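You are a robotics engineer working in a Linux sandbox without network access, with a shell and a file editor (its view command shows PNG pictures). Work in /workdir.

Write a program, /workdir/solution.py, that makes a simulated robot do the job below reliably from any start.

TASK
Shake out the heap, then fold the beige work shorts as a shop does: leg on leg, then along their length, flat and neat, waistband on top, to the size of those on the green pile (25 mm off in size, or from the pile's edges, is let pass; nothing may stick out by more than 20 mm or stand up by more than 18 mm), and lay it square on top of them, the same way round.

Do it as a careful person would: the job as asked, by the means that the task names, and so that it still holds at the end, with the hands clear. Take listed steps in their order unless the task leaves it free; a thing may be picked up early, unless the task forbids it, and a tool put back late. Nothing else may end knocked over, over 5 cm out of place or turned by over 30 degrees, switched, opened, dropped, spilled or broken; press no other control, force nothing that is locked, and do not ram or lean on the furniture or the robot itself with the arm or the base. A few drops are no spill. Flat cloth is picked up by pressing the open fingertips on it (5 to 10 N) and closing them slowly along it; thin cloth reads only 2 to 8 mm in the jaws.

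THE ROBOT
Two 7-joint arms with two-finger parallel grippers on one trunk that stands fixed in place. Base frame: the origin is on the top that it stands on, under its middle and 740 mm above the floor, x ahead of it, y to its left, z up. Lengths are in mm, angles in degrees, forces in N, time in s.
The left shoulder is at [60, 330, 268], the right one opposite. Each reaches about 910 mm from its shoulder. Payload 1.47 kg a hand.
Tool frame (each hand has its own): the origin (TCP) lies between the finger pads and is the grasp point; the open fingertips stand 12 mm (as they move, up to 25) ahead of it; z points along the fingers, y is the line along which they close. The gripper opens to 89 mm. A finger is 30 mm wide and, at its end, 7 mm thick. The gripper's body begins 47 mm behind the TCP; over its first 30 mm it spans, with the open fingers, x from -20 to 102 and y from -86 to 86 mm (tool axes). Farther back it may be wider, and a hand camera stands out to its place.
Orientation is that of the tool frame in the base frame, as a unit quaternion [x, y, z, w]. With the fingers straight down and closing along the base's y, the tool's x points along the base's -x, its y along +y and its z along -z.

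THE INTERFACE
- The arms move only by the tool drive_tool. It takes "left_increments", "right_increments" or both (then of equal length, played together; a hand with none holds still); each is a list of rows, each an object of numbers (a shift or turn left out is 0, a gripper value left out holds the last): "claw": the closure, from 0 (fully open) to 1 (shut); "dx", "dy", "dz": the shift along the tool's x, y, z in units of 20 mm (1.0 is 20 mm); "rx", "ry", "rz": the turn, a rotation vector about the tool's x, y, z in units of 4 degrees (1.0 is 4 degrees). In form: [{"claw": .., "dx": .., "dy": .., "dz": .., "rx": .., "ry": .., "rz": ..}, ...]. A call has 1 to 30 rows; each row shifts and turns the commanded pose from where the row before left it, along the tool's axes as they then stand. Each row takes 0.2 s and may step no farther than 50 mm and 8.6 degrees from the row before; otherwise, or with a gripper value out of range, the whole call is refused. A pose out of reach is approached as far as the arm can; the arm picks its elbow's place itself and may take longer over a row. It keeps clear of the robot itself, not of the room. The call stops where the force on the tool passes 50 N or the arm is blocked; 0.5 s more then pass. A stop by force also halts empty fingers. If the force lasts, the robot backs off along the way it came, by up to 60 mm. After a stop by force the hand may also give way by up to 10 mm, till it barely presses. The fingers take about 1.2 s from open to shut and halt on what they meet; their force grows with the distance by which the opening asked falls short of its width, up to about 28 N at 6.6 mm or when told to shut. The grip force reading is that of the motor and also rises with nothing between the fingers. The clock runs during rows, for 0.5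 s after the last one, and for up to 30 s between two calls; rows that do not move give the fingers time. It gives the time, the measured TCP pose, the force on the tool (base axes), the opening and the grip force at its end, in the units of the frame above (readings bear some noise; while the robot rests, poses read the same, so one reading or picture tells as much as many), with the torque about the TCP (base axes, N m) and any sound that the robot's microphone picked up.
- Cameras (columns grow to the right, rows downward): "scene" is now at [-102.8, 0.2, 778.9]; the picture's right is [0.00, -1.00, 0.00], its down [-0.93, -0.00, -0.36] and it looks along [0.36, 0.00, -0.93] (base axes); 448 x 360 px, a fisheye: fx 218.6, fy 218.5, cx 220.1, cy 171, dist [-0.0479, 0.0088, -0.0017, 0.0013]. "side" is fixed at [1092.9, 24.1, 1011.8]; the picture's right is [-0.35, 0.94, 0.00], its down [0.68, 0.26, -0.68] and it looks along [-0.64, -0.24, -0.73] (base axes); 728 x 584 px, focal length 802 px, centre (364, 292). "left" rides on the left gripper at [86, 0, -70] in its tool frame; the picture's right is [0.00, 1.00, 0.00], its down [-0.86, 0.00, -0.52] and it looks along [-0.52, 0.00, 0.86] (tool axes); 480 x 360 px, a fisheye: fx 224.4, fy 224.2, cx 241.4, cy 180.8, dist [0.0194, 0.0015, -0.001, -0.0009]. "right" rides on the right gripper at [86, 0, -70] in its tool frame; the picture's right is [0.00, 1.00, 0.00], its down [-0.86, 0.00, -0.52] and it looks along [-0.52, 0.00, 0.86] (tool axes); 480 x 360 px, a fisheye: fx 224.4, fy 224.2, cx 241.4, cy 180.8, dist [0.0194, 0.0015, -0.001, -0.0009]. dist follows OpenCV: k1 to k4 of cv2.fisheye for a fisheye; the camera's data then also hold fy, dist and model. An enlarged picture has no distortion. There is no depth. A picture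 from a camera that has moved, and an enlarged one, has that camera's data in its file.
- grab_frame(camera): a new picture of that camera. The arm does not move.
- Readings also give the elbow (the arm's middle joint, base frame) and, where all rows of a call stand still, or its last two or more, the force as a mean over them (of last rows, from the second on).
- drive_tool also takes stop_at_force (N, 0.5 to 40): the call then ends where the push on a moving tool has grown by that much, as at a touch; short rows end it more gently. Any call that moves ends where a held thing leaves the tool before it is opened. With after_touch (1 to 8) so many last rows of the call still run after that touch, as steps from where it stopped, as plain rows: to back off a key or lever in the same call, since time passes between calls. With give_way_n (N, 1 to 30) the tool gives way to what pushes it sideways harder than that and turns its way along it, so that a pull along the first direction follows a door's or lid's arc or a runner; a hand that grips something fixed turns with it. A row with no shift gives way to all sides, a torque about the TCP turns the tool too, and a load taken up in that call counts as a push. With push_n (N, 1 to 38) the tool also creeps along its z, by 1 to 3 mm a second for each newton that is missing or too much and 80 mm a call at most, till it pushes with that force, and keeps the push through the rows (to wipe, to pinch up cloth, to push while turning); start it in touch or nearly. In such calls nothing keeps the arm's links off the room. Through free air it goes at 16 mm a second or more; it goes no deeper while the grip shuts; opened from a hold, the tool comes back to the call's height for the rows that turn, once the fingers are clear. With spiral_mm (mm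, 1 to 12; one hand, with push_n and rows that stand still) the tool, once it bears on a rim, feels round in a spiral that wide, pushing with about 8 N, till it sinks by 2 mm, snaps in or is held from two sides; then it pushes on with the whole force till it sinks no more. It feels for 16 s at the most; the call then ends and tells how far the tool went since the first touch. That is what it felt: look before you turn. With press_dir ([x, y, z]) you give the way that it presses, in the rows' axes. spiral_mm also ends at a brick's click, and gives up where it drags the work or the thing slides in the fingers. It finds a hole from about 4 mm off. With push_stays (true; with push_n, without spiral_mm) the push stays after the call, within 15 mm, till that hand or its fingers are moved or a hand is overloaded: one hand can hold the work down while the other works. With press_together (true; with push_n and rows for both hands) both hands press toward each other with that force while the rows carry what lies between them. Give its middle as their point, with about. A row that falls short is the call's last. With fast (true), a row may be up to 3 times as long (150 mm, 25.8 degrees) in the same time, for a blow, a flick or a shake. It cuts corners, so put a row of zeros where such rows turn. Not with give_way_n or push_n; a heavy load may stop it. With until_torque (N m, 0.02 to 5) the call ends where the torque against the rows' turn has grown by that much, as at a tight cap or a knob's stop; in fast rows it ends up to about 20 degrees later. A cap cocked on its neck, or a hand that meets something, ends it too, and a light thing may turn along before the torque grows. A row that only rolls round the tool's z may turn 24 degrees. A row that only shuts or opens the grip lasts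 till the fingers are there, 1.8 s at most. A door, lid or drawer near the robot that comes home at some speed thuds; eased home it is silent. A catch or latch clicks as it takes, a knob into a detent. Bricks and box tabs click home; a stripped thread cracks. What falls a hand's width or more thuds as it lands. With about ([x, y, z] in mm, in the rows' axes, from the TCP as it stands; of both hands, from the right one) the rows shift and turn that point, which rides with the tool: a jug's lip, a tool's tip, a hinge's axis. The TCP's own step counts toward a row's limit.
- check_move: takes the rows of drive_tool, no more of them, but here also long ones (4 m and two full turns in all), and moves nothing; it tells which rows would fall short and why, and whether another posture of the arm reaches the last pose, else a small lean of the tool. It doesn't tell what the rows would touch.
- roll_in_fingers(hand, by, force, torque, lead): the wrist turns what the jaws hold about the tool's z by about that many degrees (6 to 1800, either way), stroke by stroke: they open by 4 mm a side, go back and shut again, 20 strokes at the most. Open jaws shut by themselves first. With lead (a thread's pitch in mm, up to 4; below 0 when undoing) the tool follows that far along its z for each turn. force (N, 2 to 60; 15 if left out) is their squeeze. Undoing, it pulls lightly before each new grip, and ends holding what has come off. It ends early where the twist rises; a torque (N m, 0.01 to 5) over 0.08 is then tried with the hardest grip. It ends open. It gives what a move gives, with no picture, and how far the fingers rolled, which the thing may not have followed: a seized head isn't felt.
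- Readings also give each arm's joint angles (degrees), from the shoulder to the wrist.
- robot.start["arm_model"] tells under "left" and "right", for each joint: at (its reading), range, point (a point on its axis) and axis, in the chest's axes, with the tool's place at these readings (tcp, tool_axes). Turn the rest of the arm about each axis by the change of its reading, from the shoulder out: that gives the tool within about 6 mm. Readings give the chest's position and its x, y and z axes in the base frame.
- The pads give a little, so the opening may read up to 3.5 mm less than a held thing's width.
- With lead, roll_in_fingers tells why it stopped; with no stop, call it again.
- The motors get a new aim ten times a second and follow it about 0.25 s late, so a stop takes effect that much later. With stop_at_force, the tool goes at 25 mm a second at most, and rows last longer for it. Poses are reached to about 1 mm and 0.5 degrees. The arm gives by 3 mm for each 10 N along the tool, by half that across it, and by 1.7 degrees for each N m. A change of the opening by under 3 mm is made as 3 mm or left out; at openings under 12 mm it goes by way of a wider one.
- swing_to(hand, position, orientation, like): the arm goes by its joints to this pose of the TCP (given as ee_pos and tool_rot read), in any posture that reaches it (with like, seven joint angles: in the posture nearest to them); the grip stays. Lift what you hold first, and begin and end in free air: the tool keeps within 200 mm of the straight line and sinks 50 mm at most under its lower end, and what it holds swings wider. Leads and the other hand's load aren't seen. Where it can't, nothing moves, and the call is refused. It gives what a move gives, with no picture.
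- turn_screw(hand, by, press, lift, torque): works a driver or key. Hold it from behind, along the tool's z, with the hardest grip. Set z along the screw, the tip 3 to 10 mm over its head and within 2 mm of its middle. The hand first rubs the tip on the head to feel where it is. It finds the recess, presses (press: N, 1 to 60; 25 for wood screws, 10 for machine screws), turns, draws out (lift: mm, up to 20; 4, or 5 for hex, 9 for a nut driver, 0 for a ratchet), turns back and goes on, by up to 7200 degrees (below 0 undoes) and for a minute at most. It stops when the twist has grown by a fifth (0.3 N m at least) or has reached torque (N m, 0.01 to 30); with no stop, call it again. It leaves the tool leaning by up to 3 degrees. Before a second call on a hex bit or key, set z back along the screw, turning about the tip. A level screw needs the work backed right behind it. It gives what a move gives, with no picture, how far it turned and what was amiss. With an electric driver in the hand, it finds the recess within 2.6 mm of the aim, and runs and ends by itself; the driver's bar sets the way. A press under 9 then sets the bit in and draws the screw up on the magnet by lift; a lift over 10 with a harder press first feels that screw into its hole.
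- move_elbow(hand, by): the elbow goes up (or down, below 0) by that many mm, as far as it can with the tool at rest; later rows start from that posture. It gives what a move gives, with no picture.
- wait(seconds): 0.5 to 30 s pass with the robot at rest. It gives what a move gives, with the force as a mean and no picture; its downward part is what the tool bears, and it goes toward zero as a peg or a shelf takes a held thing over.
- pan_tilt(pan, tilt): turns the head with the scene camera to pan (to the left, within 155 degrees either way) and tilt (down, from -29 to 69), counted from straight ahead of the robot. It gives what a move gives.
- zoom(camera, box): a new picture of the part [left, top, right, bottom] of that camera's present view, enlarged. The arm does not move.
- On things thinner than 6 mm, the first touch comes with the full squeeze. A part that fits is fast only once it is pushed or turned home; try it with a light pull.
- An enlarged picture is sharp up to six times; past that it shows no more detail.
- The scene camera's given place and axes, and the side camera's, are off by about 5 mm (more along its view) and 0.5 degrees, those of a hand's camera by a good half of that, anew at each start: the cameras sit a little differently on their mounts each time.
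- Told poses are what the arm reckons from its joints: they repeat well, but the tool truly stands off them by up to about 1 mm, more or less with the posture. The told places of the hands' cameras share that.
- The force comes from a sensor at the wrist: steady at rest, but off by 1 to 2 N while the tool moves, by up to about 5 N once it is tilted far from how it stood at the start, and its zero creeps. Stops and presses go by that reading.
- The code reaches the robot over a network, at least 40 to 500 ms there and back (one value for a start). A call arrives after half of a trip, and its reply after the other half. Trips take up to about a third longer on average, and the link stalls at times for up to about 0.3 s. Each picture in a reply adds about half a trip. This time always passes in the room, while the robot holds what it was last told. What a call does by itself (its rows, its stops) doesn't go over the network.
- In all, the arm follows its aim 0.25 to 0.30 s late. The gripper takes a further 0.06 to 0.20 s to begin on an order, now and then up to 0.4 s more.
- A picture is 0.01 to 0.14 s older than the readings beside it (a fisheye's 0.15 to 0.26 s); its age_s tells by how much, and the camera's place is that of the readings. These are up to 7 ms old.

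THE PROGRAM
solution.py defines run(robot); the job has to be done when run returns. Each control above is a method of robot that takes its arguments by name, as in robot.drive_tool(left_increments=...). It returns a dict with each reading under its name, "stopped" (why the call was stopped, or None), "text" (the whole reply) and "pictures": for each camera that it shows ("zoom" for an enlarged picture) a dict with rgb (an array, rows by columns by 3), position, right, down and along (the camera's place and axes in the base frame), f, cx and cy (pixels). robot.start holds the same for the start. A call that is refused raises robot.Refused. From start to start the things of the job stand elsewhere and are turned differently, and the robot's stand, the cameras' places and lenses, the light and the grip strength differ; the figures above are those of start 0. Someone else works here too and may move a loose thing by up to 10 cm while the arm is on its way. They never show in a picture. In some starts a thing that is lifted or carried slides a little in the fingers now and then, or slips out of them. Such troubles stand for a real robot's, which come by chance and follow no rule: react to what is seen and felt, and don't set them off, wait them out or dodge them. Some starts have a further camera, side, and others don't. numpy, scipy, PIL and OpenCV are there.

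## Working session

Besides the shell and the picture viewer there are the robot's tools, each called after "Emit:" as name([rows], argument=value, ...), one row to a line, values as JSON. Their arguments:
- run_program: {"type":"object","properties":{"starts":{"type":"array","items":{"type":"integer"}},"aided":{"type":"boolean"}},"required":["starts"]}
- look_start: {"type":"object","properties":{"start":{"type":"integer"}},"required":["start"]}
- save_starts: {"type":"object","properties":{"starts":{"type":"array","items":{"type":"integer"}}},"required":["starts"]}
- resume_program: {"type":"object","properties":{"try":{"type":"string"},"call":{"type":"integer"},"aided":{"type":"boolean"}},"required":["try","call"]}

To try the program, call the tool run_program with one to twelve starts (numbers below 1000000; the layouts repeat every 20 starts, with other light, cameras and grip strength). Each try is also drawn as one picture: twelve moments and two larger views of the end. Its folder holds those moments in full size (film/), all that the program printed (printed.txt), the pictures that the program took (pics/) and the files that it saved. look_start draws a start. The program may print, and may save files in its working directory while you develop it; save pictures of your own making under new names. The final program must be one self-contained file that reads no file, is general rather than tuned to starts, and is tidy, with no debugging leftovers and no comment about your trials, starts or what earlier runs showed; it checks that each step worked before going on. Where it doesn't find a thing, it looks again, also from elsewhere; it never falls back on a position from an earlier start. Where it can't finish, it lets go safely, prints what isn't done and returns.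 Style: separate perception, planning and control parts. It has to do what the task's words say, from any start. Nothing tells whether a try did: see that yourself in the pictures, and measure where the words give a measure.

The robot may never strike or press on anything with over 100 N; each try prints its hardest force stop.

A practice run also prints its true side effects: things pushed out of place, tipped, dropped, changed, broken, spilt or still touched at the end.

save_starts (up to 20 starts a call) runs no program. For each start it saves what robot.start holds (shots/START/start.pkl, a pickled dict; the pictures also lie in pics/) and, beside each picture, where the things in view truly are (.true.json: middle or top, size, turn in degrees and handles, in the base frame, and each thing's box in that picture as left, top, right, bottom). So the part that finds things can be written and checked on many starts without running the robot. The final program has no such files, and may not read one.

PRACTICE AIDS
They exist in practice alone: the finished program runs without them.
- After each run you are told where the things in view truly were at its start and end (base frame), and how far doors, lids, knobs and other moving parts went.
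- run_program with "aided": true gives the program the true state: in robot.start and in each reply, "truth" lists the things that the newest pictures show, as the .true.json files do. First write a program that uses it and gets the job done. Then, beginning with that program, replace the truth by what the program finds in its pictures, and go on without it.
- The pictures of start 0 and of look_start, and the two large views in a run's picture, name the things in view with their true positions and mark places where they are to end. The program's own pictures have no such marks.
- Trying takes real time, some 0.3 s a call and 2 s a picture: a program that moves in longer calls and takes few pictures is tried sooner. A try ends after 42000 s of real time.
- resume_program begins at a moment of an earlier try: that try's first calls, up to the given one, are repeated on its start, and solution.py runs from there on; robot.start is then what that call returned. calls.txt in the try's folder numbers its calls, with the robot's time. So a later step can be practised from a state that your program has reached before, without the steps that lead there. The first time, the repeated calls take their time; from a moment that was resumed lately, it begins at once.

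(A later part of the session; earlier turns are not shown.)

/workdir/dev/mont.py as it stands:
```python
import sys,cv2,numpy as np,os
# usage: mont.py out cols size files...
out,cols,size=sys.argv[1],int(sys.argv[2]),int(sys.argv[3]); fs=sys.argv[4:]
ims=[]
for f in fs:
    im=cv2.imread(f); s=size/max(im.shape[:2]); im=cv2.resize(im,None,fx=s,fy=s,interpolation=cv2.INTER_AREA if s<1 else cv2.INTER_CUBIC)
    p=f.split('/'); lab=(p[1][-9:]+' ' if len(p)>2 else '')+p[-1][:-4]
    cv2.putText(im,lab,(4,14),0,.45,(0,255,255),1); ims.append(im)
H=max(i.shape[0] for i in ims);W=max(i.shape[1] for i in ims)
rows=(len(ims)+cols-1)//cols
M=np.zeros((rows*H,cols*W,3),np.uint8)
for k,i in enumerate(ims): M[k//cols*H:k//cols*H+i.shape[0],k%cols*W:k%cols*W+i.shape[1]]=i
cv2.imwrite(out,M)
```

```bash
cd /workdir; S="0 3 6 8 10 14 16 13"; python3 dev/mont.py tmp/m.png 6 320 $(for s in $S; do ls runs/010_start$s/pics/*zoom.png | sed -n '3,5p'; done); for s in $S; do echo == $s; grep -E '^E|^w|STOP|SHORT|grip' runs/010_start$s/log.txt | cut -c1-170; done
```

```text
== 0
E 668.0 V 0
t=35.6 r=261 L [414, 40, 543, -79, 90, 0] F[-0.5, 0.1, 0.4] w4.0 g4 R [429, -59, 860, 50, 90, 0] F[0.0, -0.6, -2.0] w2.3 g27 gap 74 grip
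STOPPED stopped in row 4 (left hand): the force on the tool changed by as much as was asked; the commanded pose now lies on the 
w 339.8
STOPPED stopped in row 11 (right hand): the arm was blocked (forearm on something outside); the commanded pose is now the measur
t=54.3 r=474 L [466, 99, 337, -70, 10, 0] F[0.1, 0.0, 0.0] w43.9 g0 R [468, -240, 338, 70, 10, 0] F[-0.1, 0.4, 0.0] w44.9 g0 gap -19 grip
STOPPED stopped in row 9 (right hand): the arm was blocked (forearm on something outside); the commanded pose is now the measure
== 3
E 562.0 V 1
t=39.8 r=308 L [441, 49, 546, -97, 90, 0] F[-0.2, 0.0, 0.2] w2.0 g28 R [430, -60, 860, 50, 90, 0] F[-0.9, -0.1, -3.5] w2.3 g28 gap 46 grip
STOPPED stopped in row 5 (left hand): the force on the tool changed by as much as was asked; the commanded pose now lies on the 
w 347.8
STOPPED stopped in row 28 (right hand): the arm was blocked (upper arm on something outside); the commanded pose is now the meas
t=67.2 r=576 L [273, 102, 54, -70, 10, 0] F[-0.3, 0.1, 0.0] w44.5 g0 R [280, -239, 54, 71, 9, 0] F[-0.2, -0.2, -0.1] w44.9 g0 gap -62 grip
STOPPED stopped in row 2 (right hand): the arm was blocked (upper arm on something outside); the commanded pose is now the measu
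== 6
E 678.0 V 2
STOPPED stopped in row 16 (right hand): the held thing left the tool; the commanded pose is now the measured one
STOPPED stopped in row 1 (right hand): the held thing left the tool; the commanded pose is now the measured one
STOPPED stopped in row 21 (left hand): the arm was blocked (forearm on something outside); the commanded pose is now the measure
t=38.3 r=189 L [361, 13, 131, -41, 89, 0] F[0.4, -0.3, 0.9] w0.0 g15 R [430, -59, 860, 50, 90, 0] F[-0.6, -0.7, 0.7] w0.9 g0 gap 76 grip
SHORT left [450. 110. 560. -70.  10.   0.] 99.9 18.7 ['left hand out of reach, approached as far as the arm can: row 9 (row 9: joint 6, 7 at its end (1 is at the shoulder
SHORT right [ 450. -210.  560.   70.   10.    0.] 60.8 15.2 ['left hand out of reach, approached as far as the arm can: row 9 (row 9: joint 6, 7 at its end (1 is at the s
SHORT left [450. 200. 560. -70.  10.   0.] 148.3 18.6 ['left hand out of reach, approached as far as the arm can: row 1 (row 1: joint 6, 7 at its end (1 is at the shoulde
w 266.9
SHORT left [450.   63.4 560.  -70.   10.    0. ] 100.4 18.6 ['left hand out of reach, approached as far as the arm can: row 1 (row 1: joint 6, 7 at its end (1 is at the s
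SHORT right [ 450.  -203.4  560.    70.    10.     0. ] 38.3 9.9 ['left hand out of reach, approached as far as the arm can: row 1 (row 1: joint 6, 7 at its end (1 is at 
SHORT left [450.   63.4 560.  -70.   10.    0. ] 100.9 18.6 ['left hand out of reach, approached as far as the arm can: row 1 (row 1: joint 6, 7 at its end (1 is at the s
SHORT right [ 450.  -203.4  560.    70.    10.     0. ] 24.3 6.7 ['left hand out of reach, approached as far as the arm can: row 1 (row 1: joint 6, 7 at its end (1 is at 
SHORT left [300.   63.4 560.  -70.   10.    0. ] 158.0 18.2 ['left hand out of reach, approached as far as the arm can: row 1 (row 1: joint 6, 7 at its end (1 is at the s
SHORT right [ 300.  -203.4  560.    70.    10.     0. ] 130.0 5.1 ['left hand out of reach, approached as far as the arm can: row 1 (row 1: joint 6, 7 at its end (1 is at
SHORT left [220.   63.4  50.  -70.   10.    0. ] 464.3 18.2 ['left hand out of reach, approached as far as the arm can: row 1 (row 1: joint 6, 7 at its end (1 is at the s
SHORT right [ 220.  -203.4   50.    70.    10.     0. ] 553.8 3.6 ['left hand out of reach, approached as far as the arm can: row 1 (row 1: joint 6, 7 at its end (1 is at
t=56.4 r=207 L [424, 87, 466, -63, 27, -1] F[-0.1, 0.0, 0.4] w44.1 g0 R [430, -199, 562, 69, 13, 0] F[-0.1, 0.0, 0.0] w44.4 g0 gap 28 grip
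== 8
E 668.0 V 0
t=41.9 r=353 L [432, 32, 559, -91, 90, 0] F[-0.3, 0.4, -0.4] w3.7 g7 R [428, -60, 860, 50, 90, 0] F[0.1, 0.1, -2.2] w2.8 g28 gap 82 grip
STOPPED stopped in row 6 (left hand): the force on the tool changed by as much as was asked; the commanded pose now lies on the 
w 349.5
STOPPED stopped in row 12 (right hand): the arm was blocked (forearm on something outside); the commanded pose is now the measur
t=67.1 r=601 L [452, 104, 322, -70, 10, 0] F[0.0, 0.4, -0.1] w43.7 g0 R [454, -242, 322, 70, 10, 0] F[-0.1, 0.0, 0.2] w44.4 g0 gap 2 grip
== 10
E 676.0 V 1
STOPPED stopped in row 9 (right hand): the held thing left the tool; the commanded pose is now the measured one
SHORT left [ 248.3 -141.    25.   -30.    90.     0. ] 78.6 6.5 ["left hand out of reach, approached as far as the arm can: row 13 (row 13: the arm would meet the robot's
SHORT left [ 308.9 -176.    25.   -30.    90.     0. ] 109.1 6.5 ["left hand out of reach, approached as far as the arm can: row 1 (row 1: the arm would meet the robot's 
t=44.2 r=193 L [271, -90, 80, -31, 84, 0] F[0.3, 0.2, 0.0] w0.0 g19 R [402, -191, 530, 49, 45, 0] F[1.3, -0.4, -0.1] w0.0 g21 gap 104 grip
SHORT left [450. 110. 560. -70.  10.   0.] 89.5 13.8 ['left hand out of reach, approached as far as the arm can: row 11 (row 11: joint 5, 6 at its end (1 is at the should
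SHORT right [ 450. -210.  560.   70.   10.    0.] 9.0 6.3 ['left hand out of reach, approached as far as the arm can: row 11 (row 11: joint 5, 6 at its end (1 is at the s
SHORT left [450. 200. 560. -70.  10.   0.] 145.2 14.0 ['left hand out of reach, approached as far as the arm can: row 1 (row 1: joint 5, 6 at its end (1 is at the shoulde
w 284.0
SHORT left [450.  72. 560. -70.  10.   0.] 84.5 14.0 ['left hand out of reach, approached as far as the arm can: row 1 (row 1: joint 5, 6 at its end (1 is at the shoulder
SHORT left [450.  72. 560. -70.  10.   0.] 83.9 13.5 ['left hand out of reach, approached as far as the arm can: row 1 (row 1: joint 5, 6 at its end (1 is at the shoulder
SHORT right [ 450. -212.  560.   70.   10.    0.] 45.5 1.6 ['left hand out of reach, approached as far as the arm can: row 1 (row 1: joint 5, 6 at its end (1 is at the sh
SHORT left [388.7  72.   60.  -70.   10.    0. ] 421.3 13.5 ['left hand out of reach, approached as far as the arm can: row 1 (row 1: joint 5, 6 at its end (1 is at the s
SHORT right [ 388.7 -212.    60.    70.    10.     0. ] 470.3 1.5 ['left hand out of reach, approached as far as the arm can: row 1 (row 1: joint 5, 6 at its end (1 is at
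t=63.1 r=212 L [426, 82, 479, -64, 22, 0] F[0.1, -0.1, 0.3] w44.9 g0 R [508, -211, 516, 69, 11, 0] F[0.2, -0.3, -0.3] w44.1 g0 gap 95 grip
SHORT left [400. 330. 400.   0.   0.   0.] 193.6 36.8 ['left hand out of reach, approached as far as the arm can: row 14 (row 14: joint 5 at its end (1 is at the shoulder
SHORT right [370. -80. 500.   0.  15.   0.] 176.3 30.8 ['left hand out of reach, approached as far as the arm can: row 14 (row 14: joint 5 at its end (1 is at the shoulde
== 14
E 622.0 V 2
t=43.0 r=352 L [427, 35, 552, -87, 90, 0] F[-0.1, -0.3, 0.7] w3.6 g7 R [432, -62, 860, 50, 90, 0] F[-1.6, 1.2, -2.9] w3.3 g8 gap 76 grip
STOPPED stopped in row 3 (left hand): the force on the tool changed by as much as was asked; the commanded pose now lies on the 
w 328.2
STOPPED stopped in row 1 (right hand): the arm was blocked; the commanded pose is now the measured one
t=62.4 r=535 L [300, 94, 561, -70, 10, 0] F[-0.2, -0.2, 0.2] w44.1 g0 R [301, -236, 560, 69, 10, 0] F[-0.8, -0.1, -0.3] w44.4 g0 gap -75 grip
STOPPED stopped in row 2 (right hand): the arm was blocked (upper arm on something outside); the commanded pose is now the measu
== 16
E 668.0 V 3
t=36.6 r=297 L [403, 34, 570, -72, 90, 0] F[-0.1, 0.0, 0.2] w3.2 g28 R [426, -62, 862, 50, 90, 0] F[-0.2, 0.1, -2.3] w2.4 g28 gap 79 grip
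STOPPED stopped in row 3 (left hand): the force on the tool changed by as much as was asked; the commanded pose now lies on the 
w 325.79999999999995
t=55.9 r=524 L [636, 92, 49, -70, 10, 0] F[0.0, -0.1, 0.2] w44.8 g0 R [637, -235, 49, 70, 10, 0] F[-0.3, 0.1, -0.2] w44.5 g0 gap 18 grip
== 13
E 668.0 V 3
STOPPED stopped in row 14 (right hand): the held thing left the tool; the commanded pose is now the measured one
STOPPED stopped in row 11 (left hand): the force on the tool passed its limit at 106 N (the readings are from after the stop); t
STOPPED stopped in row 4 (left hand): the arm was blocked (hand on something outside); the commanded pose is now the measured on
t=41.1 r=204 L [376, 76, 55, -67, 87, -3] F[0.3, 0.1, -0.5] w0.0 g21 R [420, -97, 768, 50, 78, 0] F[0.5, 1.6, 1.8] w0.0 g22 gap 80 grip
w 405.9
t=68.6 r=231 L [638, 133, 51, -70, 10, 0] F[0.3, 0.0, -0.3] w44.4 g0 R [638, -273, 49, 70, 10, 0] F[0.2, -0.1, 0.1] w44.0 g0 gap -46 grip
```

View /workdir/tmp/m.png

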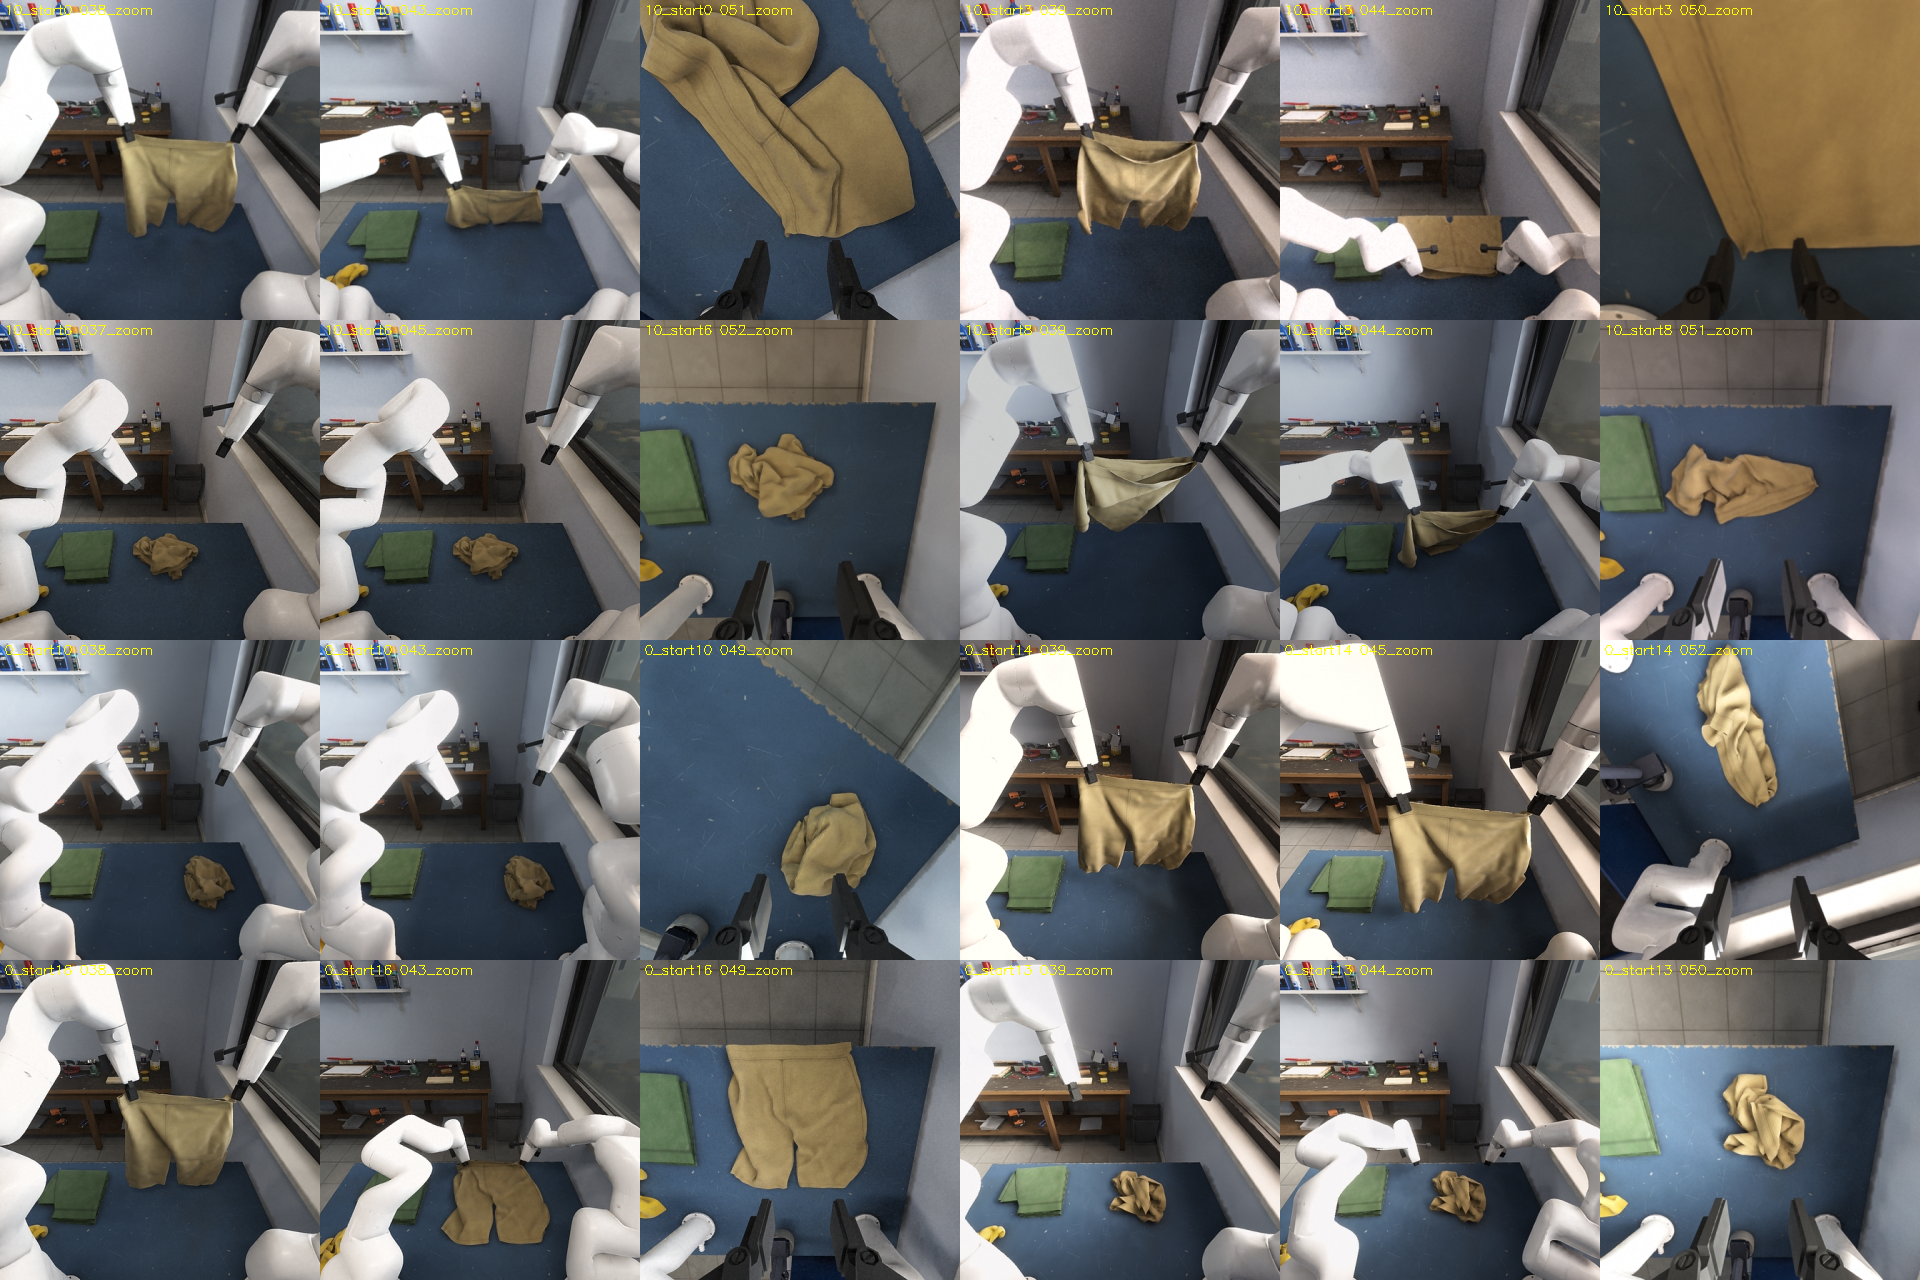

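```bash
cd /workdir; ls; ls dev runs; cat dev/ctl.py
```

```text
dev
pics
runs
shots
solution.py
start0
tmp
dev:
base0.py
base1.py
cam.py
ctl.py
kin.py
m.sh
mont.py
see1.py
t_guard.py

runs:
002_start1
003_start0
004_start0
005_start0
006_start0
007_start0
008_start0
008_start1
008_start4
008_start5
009_start0
009_start1
009_start2
009_start3
009_start4
009_start5
009_start6
009_start7
010_start0
010_start10
010_start13
010_start14
010_start16
010_start3
010_start6
010_start8
import time, pickle, os
import numpy as np, cv2
from scipy import ndimage as ndi
from scipy.spatial.transform import Rotation as Rot
T0=time.time(); LOG=open('log.txt','w'); np.set_printoptions(precision=1,suppress=True,linewidth=200)
def log(*a): print(*a,file=LOG,flush=True)
HANDS=('left','right'); WALL_Y=-480.
def rot(yaw, pitch=0., roll=0.):
    return Rot.from_euler('ZXY',[yaw+180,roll,180+pitch],degrees=True)
def angles(R,near):
    yaw,roll,pitch=R.as_euler('ZXY',degrees=True); a=np.array([yaw-180,pitch-180,roll])
    return near+(a-near+180)%360-180
def P(x,y,z,yaw,pitch=0.,roll=0.): return np.array([x,y,z,yaw,pitch,roll],float)
class Chain:
    def __init__(s,m,chest):
        s.point=np.array(m['point'])+chest; s.axis=np.array(m['axis']); s.axis/=np.linalg.norm(s.axis,axis=1)[:,None]
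        s.at=np.array(m['at']); s.range=np.array(m['range']); s.tcp=np.array(m['tcp'])+chest; s.tool=np.array(m['tool_axes']).T
    def fk(s,q):
        turns=Rot.from_rotvec(s.axis*np.radians(q-s.at)[:,None]).as_matrix()
        R,t=np.eye(3),np.zeros(3); pts,ax=[],[]
        for p,a,r in zip(s.point,s.axis,turns):
            pts.append(R@p+t); ax.append(R@a); t=t+R@(p-r@p); R=R@r
        return R@s.tcp+t,R@s.tool,np.array(pts),np.array(ax)
    def solve(s,q,pose,swivel=0.,steps=3):
        G=rot(*pose[3:]).as_matrix()
        for i in range(steps):
            p,R,pts,ax=s.fk(q); e=np.r_[(pose[:3]-p)/300,Rot.from_matrix(G@R.T).as_rotvec()]
            J=np.vstack([np.cross(ax,p-pts).T/300,ax.T]); d=np.degrees(J.T@np.linalg.solve(J@J.T+1e-4*np.eye(6),e))
            if swivel and i==0:
                n=np.linalg.svd(J)[2][-1]; w=pts[4]-pts[1]
                elbow=np.cross(ax[:3],pts[3]-pts[:3]).T@n[:3]
                d=d+swivel*n*np.sign(elbow@np.cross(w,pts[3]-pts[1])) * -1
            q=np.clip(q+d,s.range[:,0],s.range[:,1])
        return q
    def wall_gap(s,q):
        _,_,pts,ax=s.fk(q)
        return min(pts[3,1],pts[3,1]-70*ax[3,1])-45-WALL_Y
    def least_gap(s,q,path):
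        gap=1e9
        for pose in path:
            q=s.solve(q,pose,steps=2); gap=min(gap,s.wall_gap(q))
        return gap
class Arms:
    def __init__(s, robot, ang=None):
        s.r = robot; s.last = robot.start
        s.chain={h:Chain(robot.start['arm_model'][h],np.array(robot.start['chest position'])) for h in HANDS}
        s.ang={h:np.array([-180. if robot.start['clock']<.1 else 0,0,0]) for h in HANDS}
        s.take(s.last)
    def take(s, rep):
        if 'left_ee_pos' in rep:
            s.last = rep
            for h in HANDS: s.ang[h]=angles(Rot.from_quat(rep[h+'_tool_rot']),s.ang[h])
        return rep
    def pos(s,h): return np.array(s.last[h + '_ee_pos'], float)
    def q(s,h): return np.array(s.last[h + '_joint angles'], float)
    def pose(s, h): return np.r_[s.pos(h), s.ang[h]]
    def rows(s, h, path):
        p, R = s.pos(h), Rot.from_quat(s.last[h + '_tool_rot']); out = []
        for q, c in path:
            Q=rot(*q[3:]); d = R.inv().apply(q[:3] - p) / 20; w = np.degrees((R.inv() * Q).as_rotvec()) / 4
            row = dict(dx=float(d[0]), dy=float(d[1]), dz=float(d[2]), rx=float(w[0]), ry=float(w[1]), rz=float(w[2]))
            if c is not None: row['claw'] = float(c)
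            out.append(row); p, R = q[:3], Q
        return out
    def swing(s,h,pose,like):
        s.ang[h]=pose[3:].copy()
        s.take(s.r.swing_to(hand=h,position=pose[:3].tolist(),orientation=rot(*pose[3:]).as_quat().tolist(),like=[float(v) for v in like]))
        s.show('swing')
    def guard(s,path,need=25,want=70):
        ch=s.chain['right']; q=s.q('right'); g=ch.least_gap(q,path)
        if g>=need: return
        pose=s.pose('right'); best=(g,q)
        for i in range(16):
            q=ch.solve(q,pose,swivel=8.); g=ch.least_gap(q,path)
            if g>best[0]: best=(g,q)
            if g>=want: break
        log('guard',ch.least_gap(s.q('right'),path),'->',best[0],s.q('right'),best[1])
        s.swing('right',pose,best[1])
    def play(s, paths, **kw):
        n = len(next(iter(paths.values())))
        for i in range(0, n, 30):
            rows={h + '_increments': s.rows(h, p[i:i + 30]) for h, p in paths.items()}
            rep = s.r.drive_tool(**rows, **kw)
            for h,p in paths.items(): s.ang[h]=(s.ang[h]+p[i:i+30][-1][0][3:])/2
            s.take(rep)
            if rep['stopped']:
                log('STOPPED', rep['stopped'][:120]); break
            bad=False
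            for h,p in paths.items():
                q=p[i:i+30][-1][0]; e=np.linalg.norm(q[:3]-s.pos(h)); ea=np.degrees((rot(*q[3:]).inv()*Rot.from_quat(s.last[h+'_tool_rot'])).magnitude())
                if (e>8 or ea>3) and 'push_n' not in kw: log('SHORT',h,q,round(e,1),round(ea,1),[l for l in rep['text'].split('\n') if not l.startswith(('left_','right_','chest','head','clock')) and 'joints allow' not in l]); bad=bad or e>20 or ea>5
            if bad: break
        s.show()
        return rep
    def plan(s,goal,step,turn,n,claw):
        ways={h:np.vstack([s.pose(h),np.atleast_2d(g)]) for h,g in goal.items()}
        k=len(next(iter(ways.values()))); paths={h:[] for h in ways}
        for i in range(1,k):
            m=n
            for h,w in ways.items():
                d=w[i]-w[i-1]
                a=np.linalg.norm(d[3:])+abs(d[5])*.5
                m=max(m,int(np.ceil(np.linalg.norm(d[:3])/step)),int(np.ceil(a/turn)))
            for h,w in ways.items():
                c=claw.get(h) if isinstance(claw,dict) else claw
                paths[h]+=[(w[i-1]+(w[i]-w[i-1])*t,c) for t in np.arange(1,m+1)/m]
        return paths
    def move(s, step=45., turn=8., n=1, claw=None, opts={}, then=[], **goal):
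        if 'right' in goal and s.pos('right')[2]>60:
            s.guard([p for p,c in s.plan(dict(right=np.vstack([np.atleast_2d(goal['right'])]+list(then))),50,12,1,None)['right']])
        return s.play(s.plan(goal,step,turn,n,claw), **opts)
    def grip(s,**c):
        rep=s.take(s.r.drive_tool(**{h+'_increments':[dict(claw=float(v))] for h,v in c.items()})); s.show('grip'); return rep
    def wait(s,t):
        return s.take(s.r.wait(seconds=t))
    def show(s,tag=''):
        l=s.last
        log('t=%.1f r=%.0f'%(l['clock'],time.time()-T0), *['%s %s F%s w%.1f g%.0f'%(h[0].upper(), np.round(s.pose(h)).astype(int).tolist(), l[h+'_contact_force'], l[h+'_width'], l[h+'_grasp_force']) for h in HANDS],'gap %.0f'%s.chain['right'].wall_gap(s.q('right')),tag)
    def joints(s):
        for h in HANDS: log(h,s.last[h+'_joint angles'],s.last[h+'_elbow'])
def truth(rep):
    t=[t for t in rep.get('truth',[]) or [] if t['name'].startswith('beige')]
    return t[0] if t else None
def brief(rep):
    t=truth(rep)
    if t: log('   own',np.array(t['own_corners']).astype(int).tolist(),'neck',t['neck'],'open',t['lies_open'],'top',t['top_z'])
    return t
def zoom(robot,cam,box):
    rep=robot.zoom(camera=cam,box=list(box)); brief(rep); return rep
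def pinch(a, spots, width=50, force=7, z0=40, steps=1):
    c0=1-width/89
    a.move(claw=c0,then=[np.r_[spots['right'][:2],200,spots['right'][3:]]] if 'right' in spots else [],**{h:np.r_[p[:2],z0,p[3:]] for h,p in spots.items()})
    rows=[dict(claw=float(c)) for c in [c0]*4+list(np.linspace(c0,1,steps+1)[1:])]
    rep=a.take(a.r.drive_tool(push_n=force,**{h+'_increments':rows for h in spots})); a.show('pinch')
def ready(a):
    a.move(left=P(400,250,380,-180),right=P(400,-250,380,-180))
    a.move(turn=22,left=P(400,250,380,0),right=P(400,-250,380,0),opts=dict(fast=True))
    a.joints()
    a.swing('left',P(400,250,380,0),[11,-25,2,115,1,89,12]); a.swing('right',P(400,-250,380,0),[-46,-36,40,114,22,94,-10])
    a.joints()
```

```bash
cd /workdir; cat dev/see1.py; echo ------; sed -n '/^def run/,$p' solution.py; echo -----; cat dev/kin.py; cat dev/cam.py; cat dev/m.sh; cat dev/mont.py
```

```text
from scipy import ndimage as ndi
def project(c,Pt):
    q=(np.asarray(Pt,float)-c['position'])@np.array([c['right'],c['down'],c['along']]).T
    if c.get('model')=='fisheye':
        r=np.hypot(q[...,0],q[...,1])+1e-9; t=np.arctan2(r,q[...,2]); k=c['dist']
        s=t*(1+k[0]*t**2+k[1]*t**4+k[2]*t**6+k[3]*t**8)/r
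    else: s=1/np.maximum(q[...,2],1e-3)
    return np.stack([c['cx']+c['f']*s*q[...,0],c['cy']+c.get('fy',c['f'])*s*q[...,1]],-1)
GX,GY=np.meshgrid(np.arange(750,0,-2.),np.arange(750,-500,-2.),indexing='ij')
def top(c,z=0):
    uv=project(c,np.stack([GX,GY,GX*0+z],-1)).astype(np.float32)
    return cv2.remap(c['rgb'],uv[...,0],uv[...,1],cv2.INTER_CUBIC)
def beige(im):
    f=cv2.GaussianBlur(im.astype(np.float32),(0,0),1)+4
    u=np.log(f[...,0]/f[...,1]); v=np.log(f[...,2]/f[...,1])
    m=(u>0.0)&(u<0.36)&(u-v>0.27)&(v>-0.8)&(f[...,1]>25)&(GY<420)
    m=ndi.binary_opening(m,iterations=2); lab,n=ndi.label(m)
    if n==0: return m
    k=np.argmax(ndi.sum(m&(GX<570),lab,range(1,n+1)))+1
    return ndi.binary_fill_holes(lab==k)
NSAVE=[0]
def look(robot,cam,z=3):
    rep=robot.grab_frame(camera=cam); brief(rep); im=top(rep['pictures'][cam],z); m=beige(im)
    o=im[:,:,::-1].copy(); o[m^ndi.binary_erosion(m)]=(0,0,255); NSAVE[0]+=1; cv2.imwrite('top%02d.png'%NSAVE[0],o)
    return m
def tip(m,d,back=22):
    pts=np.c_[GX[m],GY[m]]; s=pts@d; t=pts[np.argmax(s)]
    near=pts[np.linalg.norm(pts-t,axis=1)<60]; u=near.mean(0)-t; u/=np.linalg.norm(u)
    return t+back*u,u
def fit_yaw(y,mid): return (y-mid+90)%180+mid-90
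def shots(robot,cam=None):
    rep=zoom(robot,'scene',[90,30,350,290]); robot.grab_frame(camera='side')
    if cam: robot.grab_frame(camera=cam)
    return rep
def far_edge(robot,cam):
    im=top(robot.grab_frame(camera=cam)['pictures'][cam]).astype(float)+4
    b=(np.log(im[...,2]/im[...,0])>.2)[:,(GY[0]<200)&(GY[0]>0)].mean(1)>.6
    return GX[np.argmax(b),0]
def lift_by_b(a,robot):
    own=np.array(truth(robot.start)['own_corners'])
    d=own[2]-own[3]; dl=np.degrees(np.arctan2(d[1],d[0]))-74.6; t=own[3,:2]+15*np.array([np.sin(np.radians(dl)),-np.cos(np.radians(dl))])
    a.move(right=P(*t,150,22+dl))
    pinch(a,dict(right=P(*t,0,22+dl)),width=36,z0=38)
    p=a.pose('right'); p[2]=200; a.move(right=p)
    a.move(right=[P(430,-60,860,50,90)],left=[P(450,250,500,-75,85)])
    a.wait(1); return shots(robot,'left')
------
def run(robot):
    T=truth(robot.start); V={409:0,380:1,464:2,472:0,449:1,471:2,439:3,431:3}[T['centre'][0]]
    a = Arms(robot); robot.pan_tilt(pan=0,tilt=40)
    ready(a)
    a.move(right=P(370,-200,420,0,15)); E=far_edge(robot,'right'); log('E',E,'V',V)
    lift_by_b(a,robot); a.wait(1)
    A=np.array(truth(robot.grab_frame(camera='left'))['own_corners'][2]); d=np.array([430,-45])-A[:2]
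    az=np.clip(np.degrees(np.arctan2(d[1],d[0])),-100,-30); u=np.array([np.cos(np.radians(az)),np.sin(np.radians(az)),0]); log(A,az)
    G=A+[0,0,20]+u*8
    a.move(left=P(*(G-70*u),az,90)); robot.grab_frame(camera='left')
    a.move(left=P(*G,az,90),step=25); robot.grab_frame(camera='left')
    a.grip(left=1)
    a.move(left=[P(450,110,560,-70,10)],right=[P(450,-210,560,70,10)])
    a.move(step=10,opts=dict(stop_at_force=3),left=P(450,200,560,-70,10))
    w=a.pos('left')[1]-a.pos('right')[1]-4; c=-70; log('w',w)
    both(a,c,w,[(450,560,0)]); shots(robot)
    both(a,c,w,[(520,500,0),(430,570,0),(520,500,0),(430,570,0),(450,560,0)],step=120,opts=dict(fast=True))
    a.wait(1); shots(robot)
    if V==0:
        both(a,c,w,[(560,490,0),(520,400,0),(220,50,0)],step=35)
    elif V==1:
        both(a,c,w,[(E+60,400,0),(E+50,80,0),(220,50,0)],step=35)
    elif V==2:
        both(a,c,w,[(300,560,0)]); a.wait(1)
        both(a,c,w,[(430,560,0),(570,520,0),(570,520,0),(480,400,0),(400,280,0),(330,160,0),(290,90,0),(250,60,0),(220,50,0)],step=148,opts=dict(fast=True))
    else:
        both(a,c,w,[(260,520,0),(260,420,0),(E-30,50,0)],step=35)
    shots(robot)
    a.grip(left=.5,right=.5)
    l,r=a.pose('left'),a.pose('right'); l[2]=r[2]=150
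    a.move(left=[l,P(400,330,400,0,0)],right=[r,P(370,-80,500,0,15)])
    look(robot,'right'); zoom(robot,'right',[100,0,380,280])
-----
import numpy as np, pickle
from scipy.spatial.transform import Rotation as Rot
S=pickle.load(open('/workdir/shots/0/start.pkl','rb')); AM=S['arm_model']; CH=np.array([0,0,268.])
def rot(yaw, pitch=0., roll=0.):
    return Rot.from_euler('z', yaw+180, degrees=True) * Rot.from_quat([0, 1, 0, 0]) * Rot.from_euler('y', pitch, degrees=True)* Rot.from_euler('x', roll, degrees=True)
def rm(a,t):
    K=np.array([[0,-a[2],a[1]],[a[2],0,-a[0]],[-a[1],a[0],0]]); return np.eye(3)+np.sin(t)*K+(1-np.cos(t))*K@K
def fk(h,q):
    m=AM[h]; R=np.eye(3); t=np.zeros(3); pts=[];ax=[]
    for p,a,q0,qi in zip(m['point'],m['axis'],m['at'],q):
        p=np.array(p)+CH; a=np.array(a); a=a/np.linalg.norm(a)
        pts.append(R@p+t); ax.append(R@a)
        r=rm(a,np.radians(qi-q0)); t=t+R@(p-r@p); R=R@r
    return R@(np.array(m['tcp'])+CH)+t, R@np.array(m['tool_axes']).T, np.array(pts), np.array(ax)
def jac(p,pts,ax): return np.vstack([np.cross(ax,p-pts).T/300,ax.T])
def ik(h,q,P,it=30,ref=None,k=0.):
    q=np.array(q,float); Rg=rot(*P[3:]).as_matrix(); rg=np.array(AM[h]['range'])
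    for i in range(it):
        p,R,pts,ax=fk(h,q); e=np.r_[(np.array(P[:3])-p)/300,Rot.from_matrix(Rg@R.T).as_rotvec()]
        if np.abs(e).max()<1e-4 and (ref is None or i>it//2): break
        J=jac(p,pts,ax); Ji=J.T@np.linalg.inv(J@J.T+1e-4*np.eye(6)); d=np.degrees(Ji@e)
        if ref is not None: d+=(np.eye(7)-Ji@J)@(k*(np.array(ref)-q))
        d*=min(1,15/np.abs(d).max()); q=np.clip(q+d,rg[:,0],rg[:,1])
    return q,np.abs(e).max()*300
def follow(h,q,A,B,n=20,**kw):
    A=np.array(A,float);B=np.array(B,float)
    for t in np.arange(1,n+1)/n: q,e=ik(h,q,A+(B-A)*t,**kw)
    return q,e
if 0:
    np.set_printoptions(precision=1,suppress=True)
    for h in AM:
        p,R,pts,ax=fk(h,np.zeros(7)); print(h,p,R,pts,ax,sep='\n')
    print(follow('left',AM['left']['at'],[528,21,319,-180,0,0],[400,420,330,-180,31,0]), [-79.2, 52.9, 107.7, 93.7, -34.8, 129.1, -148.3])
    print(follow('right',AM['right']['at'],[440,-466,369,-180,0,0],[330,-200,330,-180,31,0]), [-77.4, -48.1, 64.0, 106.9, 31.4, 125.9, 158.4])
    q=[-78.0, -74.5, 17.1, 115.5, 111.0, 101.0, -44.9]
    q,e=follow('right',q,[380,-80,700,40,80,0],[300,-170,690,40,80,0]);print(follow('right',q,[300,-170,690,40,80,0],[280,-280,350,60,80,0]),[-70.0, -58.1, -0.1, 166.9, 64.0, 122.7, -120.2])
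    q=[59.4, -96.8, -97.4, 164.8, -49.0, 38.8, -54.3]
    W=[[380,200,200,-75,70,0],[400,200,400,-80,80,0],[420,120,600,-80,90,0],[430,-5,610,-80,90,0],[400,0,750,-60,85,0]]
    for a,b in zip(W,W[1:]): q,e=follow('left',q,a,b)
    print(q,[91.2, -36.7, -31.9, 105.2, -16.9, 21.1, -2.3])
def home(h,P):
    sg=1 if h=='right' else -1
    az=np.degrees(np.arctan2(P[1]+330*sg,P[0]-60))
    ref=np.array([az*sg,0,0,90,0,90,0.]); best=None
    return ref
def check(h,q,W,verbose=True):
    q=np.array(q,float)
    for a,b in zip(W,W[1:]):
        a=np.array(a,float);b=np.array(b,float); worst=0; cl=1e9; lim=1e9; sv=9
        n=int(max(np.linalg.norm(b[:3]-a[:3])/25,np.abs(b[3:]-a[3:]).max()/4,1))
        for t in np.arange(1,n+1)/n:
            q,e=ik(h,q,a+(b-a)*t); worst=max(worst,e); p,R,pts,ax=fk(h,q)
            for u in pts[2:]:
                cl=min(cl,min(pts[3][1],(pts[3]-ax[3]*70)[1])-45+485)
            rg=np.array(AM[h]['range']); lim=min(lim,(q-rg[:,0]).min(),(rg[:,1]-q).min()); sv=min(sv,np.linalg.svd(jac(p,pts,ax))[1][-1])
        if verbose: print(h[0],b.astype(int).tolist(),'q',q.round().astype(int).tolist(),'elb',pts[3].astype(int).tolist(),'wr',pts[4].astype(int).tolist(),'err %.0f sill %.0f lim %.0f sv %.2f'%(worst,cl,lim,sv))
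    return q
import numpy as np, cv2, json, pickle
def load(path):
    d=json.load(open(path[:-4]+'.json')); d={k:(np.array(v) if isinstance(v,list) else v) for k,v in d.items()}
    d['rgb']=cv2.imread(path)[:,:,::-1].copy(); return d
def project(c,P):
    q=(np.asarray(P,float)-c['position'])@np.array([c['right'],c['down'],c['along']]).T
    if c.get('model')=='fisheye':
        r=np.hypot(q[...,0],q[...,1])+1e-9; t=np.arctan2(r,q[...,2]); k=c['dist']
        s=t*(1+k[0]*t**2+k[1]*t**4+k[2]*t**6+k[3]*t**8)/r
    else: s=1/np.maximum(q[...,2],1e-3)
    return np.stack([c['cx']+c['f']*s*q[...,0],c['cy']+c.get('fy',c['f'])*s*q[...,1]],-1)
def top(c,x0=-200,x1=800,y0=-700,y1=900,res=2,z=0):
    X,Y=np.meshgrid(np.arange(x1,x0,-res),np.arange(y1,y0,-res),indexing='ij')
    uv=project(c,np.stack([X,Y,X*0+z],-1)).astype(np.float32)
    return cv2.remap(c['rgb'],uv[...,0],uv[...,1],cv2.INTER_CUBIC)
#!/bin/bash
# m.sh run cols size [grep]
python3 dev/mont.py tmp/m.png ${2:-3} ${3:-500} $(ls runs/$1*/pics/*.png | grep -v /000_ | grep -E "${4:-.}")
import sys,cv2,numpy as np,os
# usage: mont.py out cols size files...
out,cols,size=sys.argv[1],int(sys.argv[2]),int(sys.argv[3]); fs=sys.argv[4:]
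ims=[]
for f in fs:
    im=cv2.imread(f); s=size/max(im.shape[:2]); im=cv2.resize(im,None,fx=s,fy=s,interpolation=cv2.INTER_AREA if s<1 else cv2.INTER_CUBIC)
    p=f.split('/'); lab=(p[1][-9:]+' ' if len(p)>2 else '')+p[-1][:-4]
    cv2.putText(im,lab,(4,14),0,.45,(0,255,255),1); ims.append(im)
H=max(i.shape[0] for i in ims);W=max(i.shape[1] for i in ims)
rows=(len(ims)+cols-1)//cols
M=np.zeros((rows*H,cols*W,3),np.uint8)
for k,i in enumerate(ims): M[k//cols*H:k//cols*H+i.shape[0],k%cols*W:k%cols*W+i.shape[1]]=i
cv2.imwrite(out,M)
```

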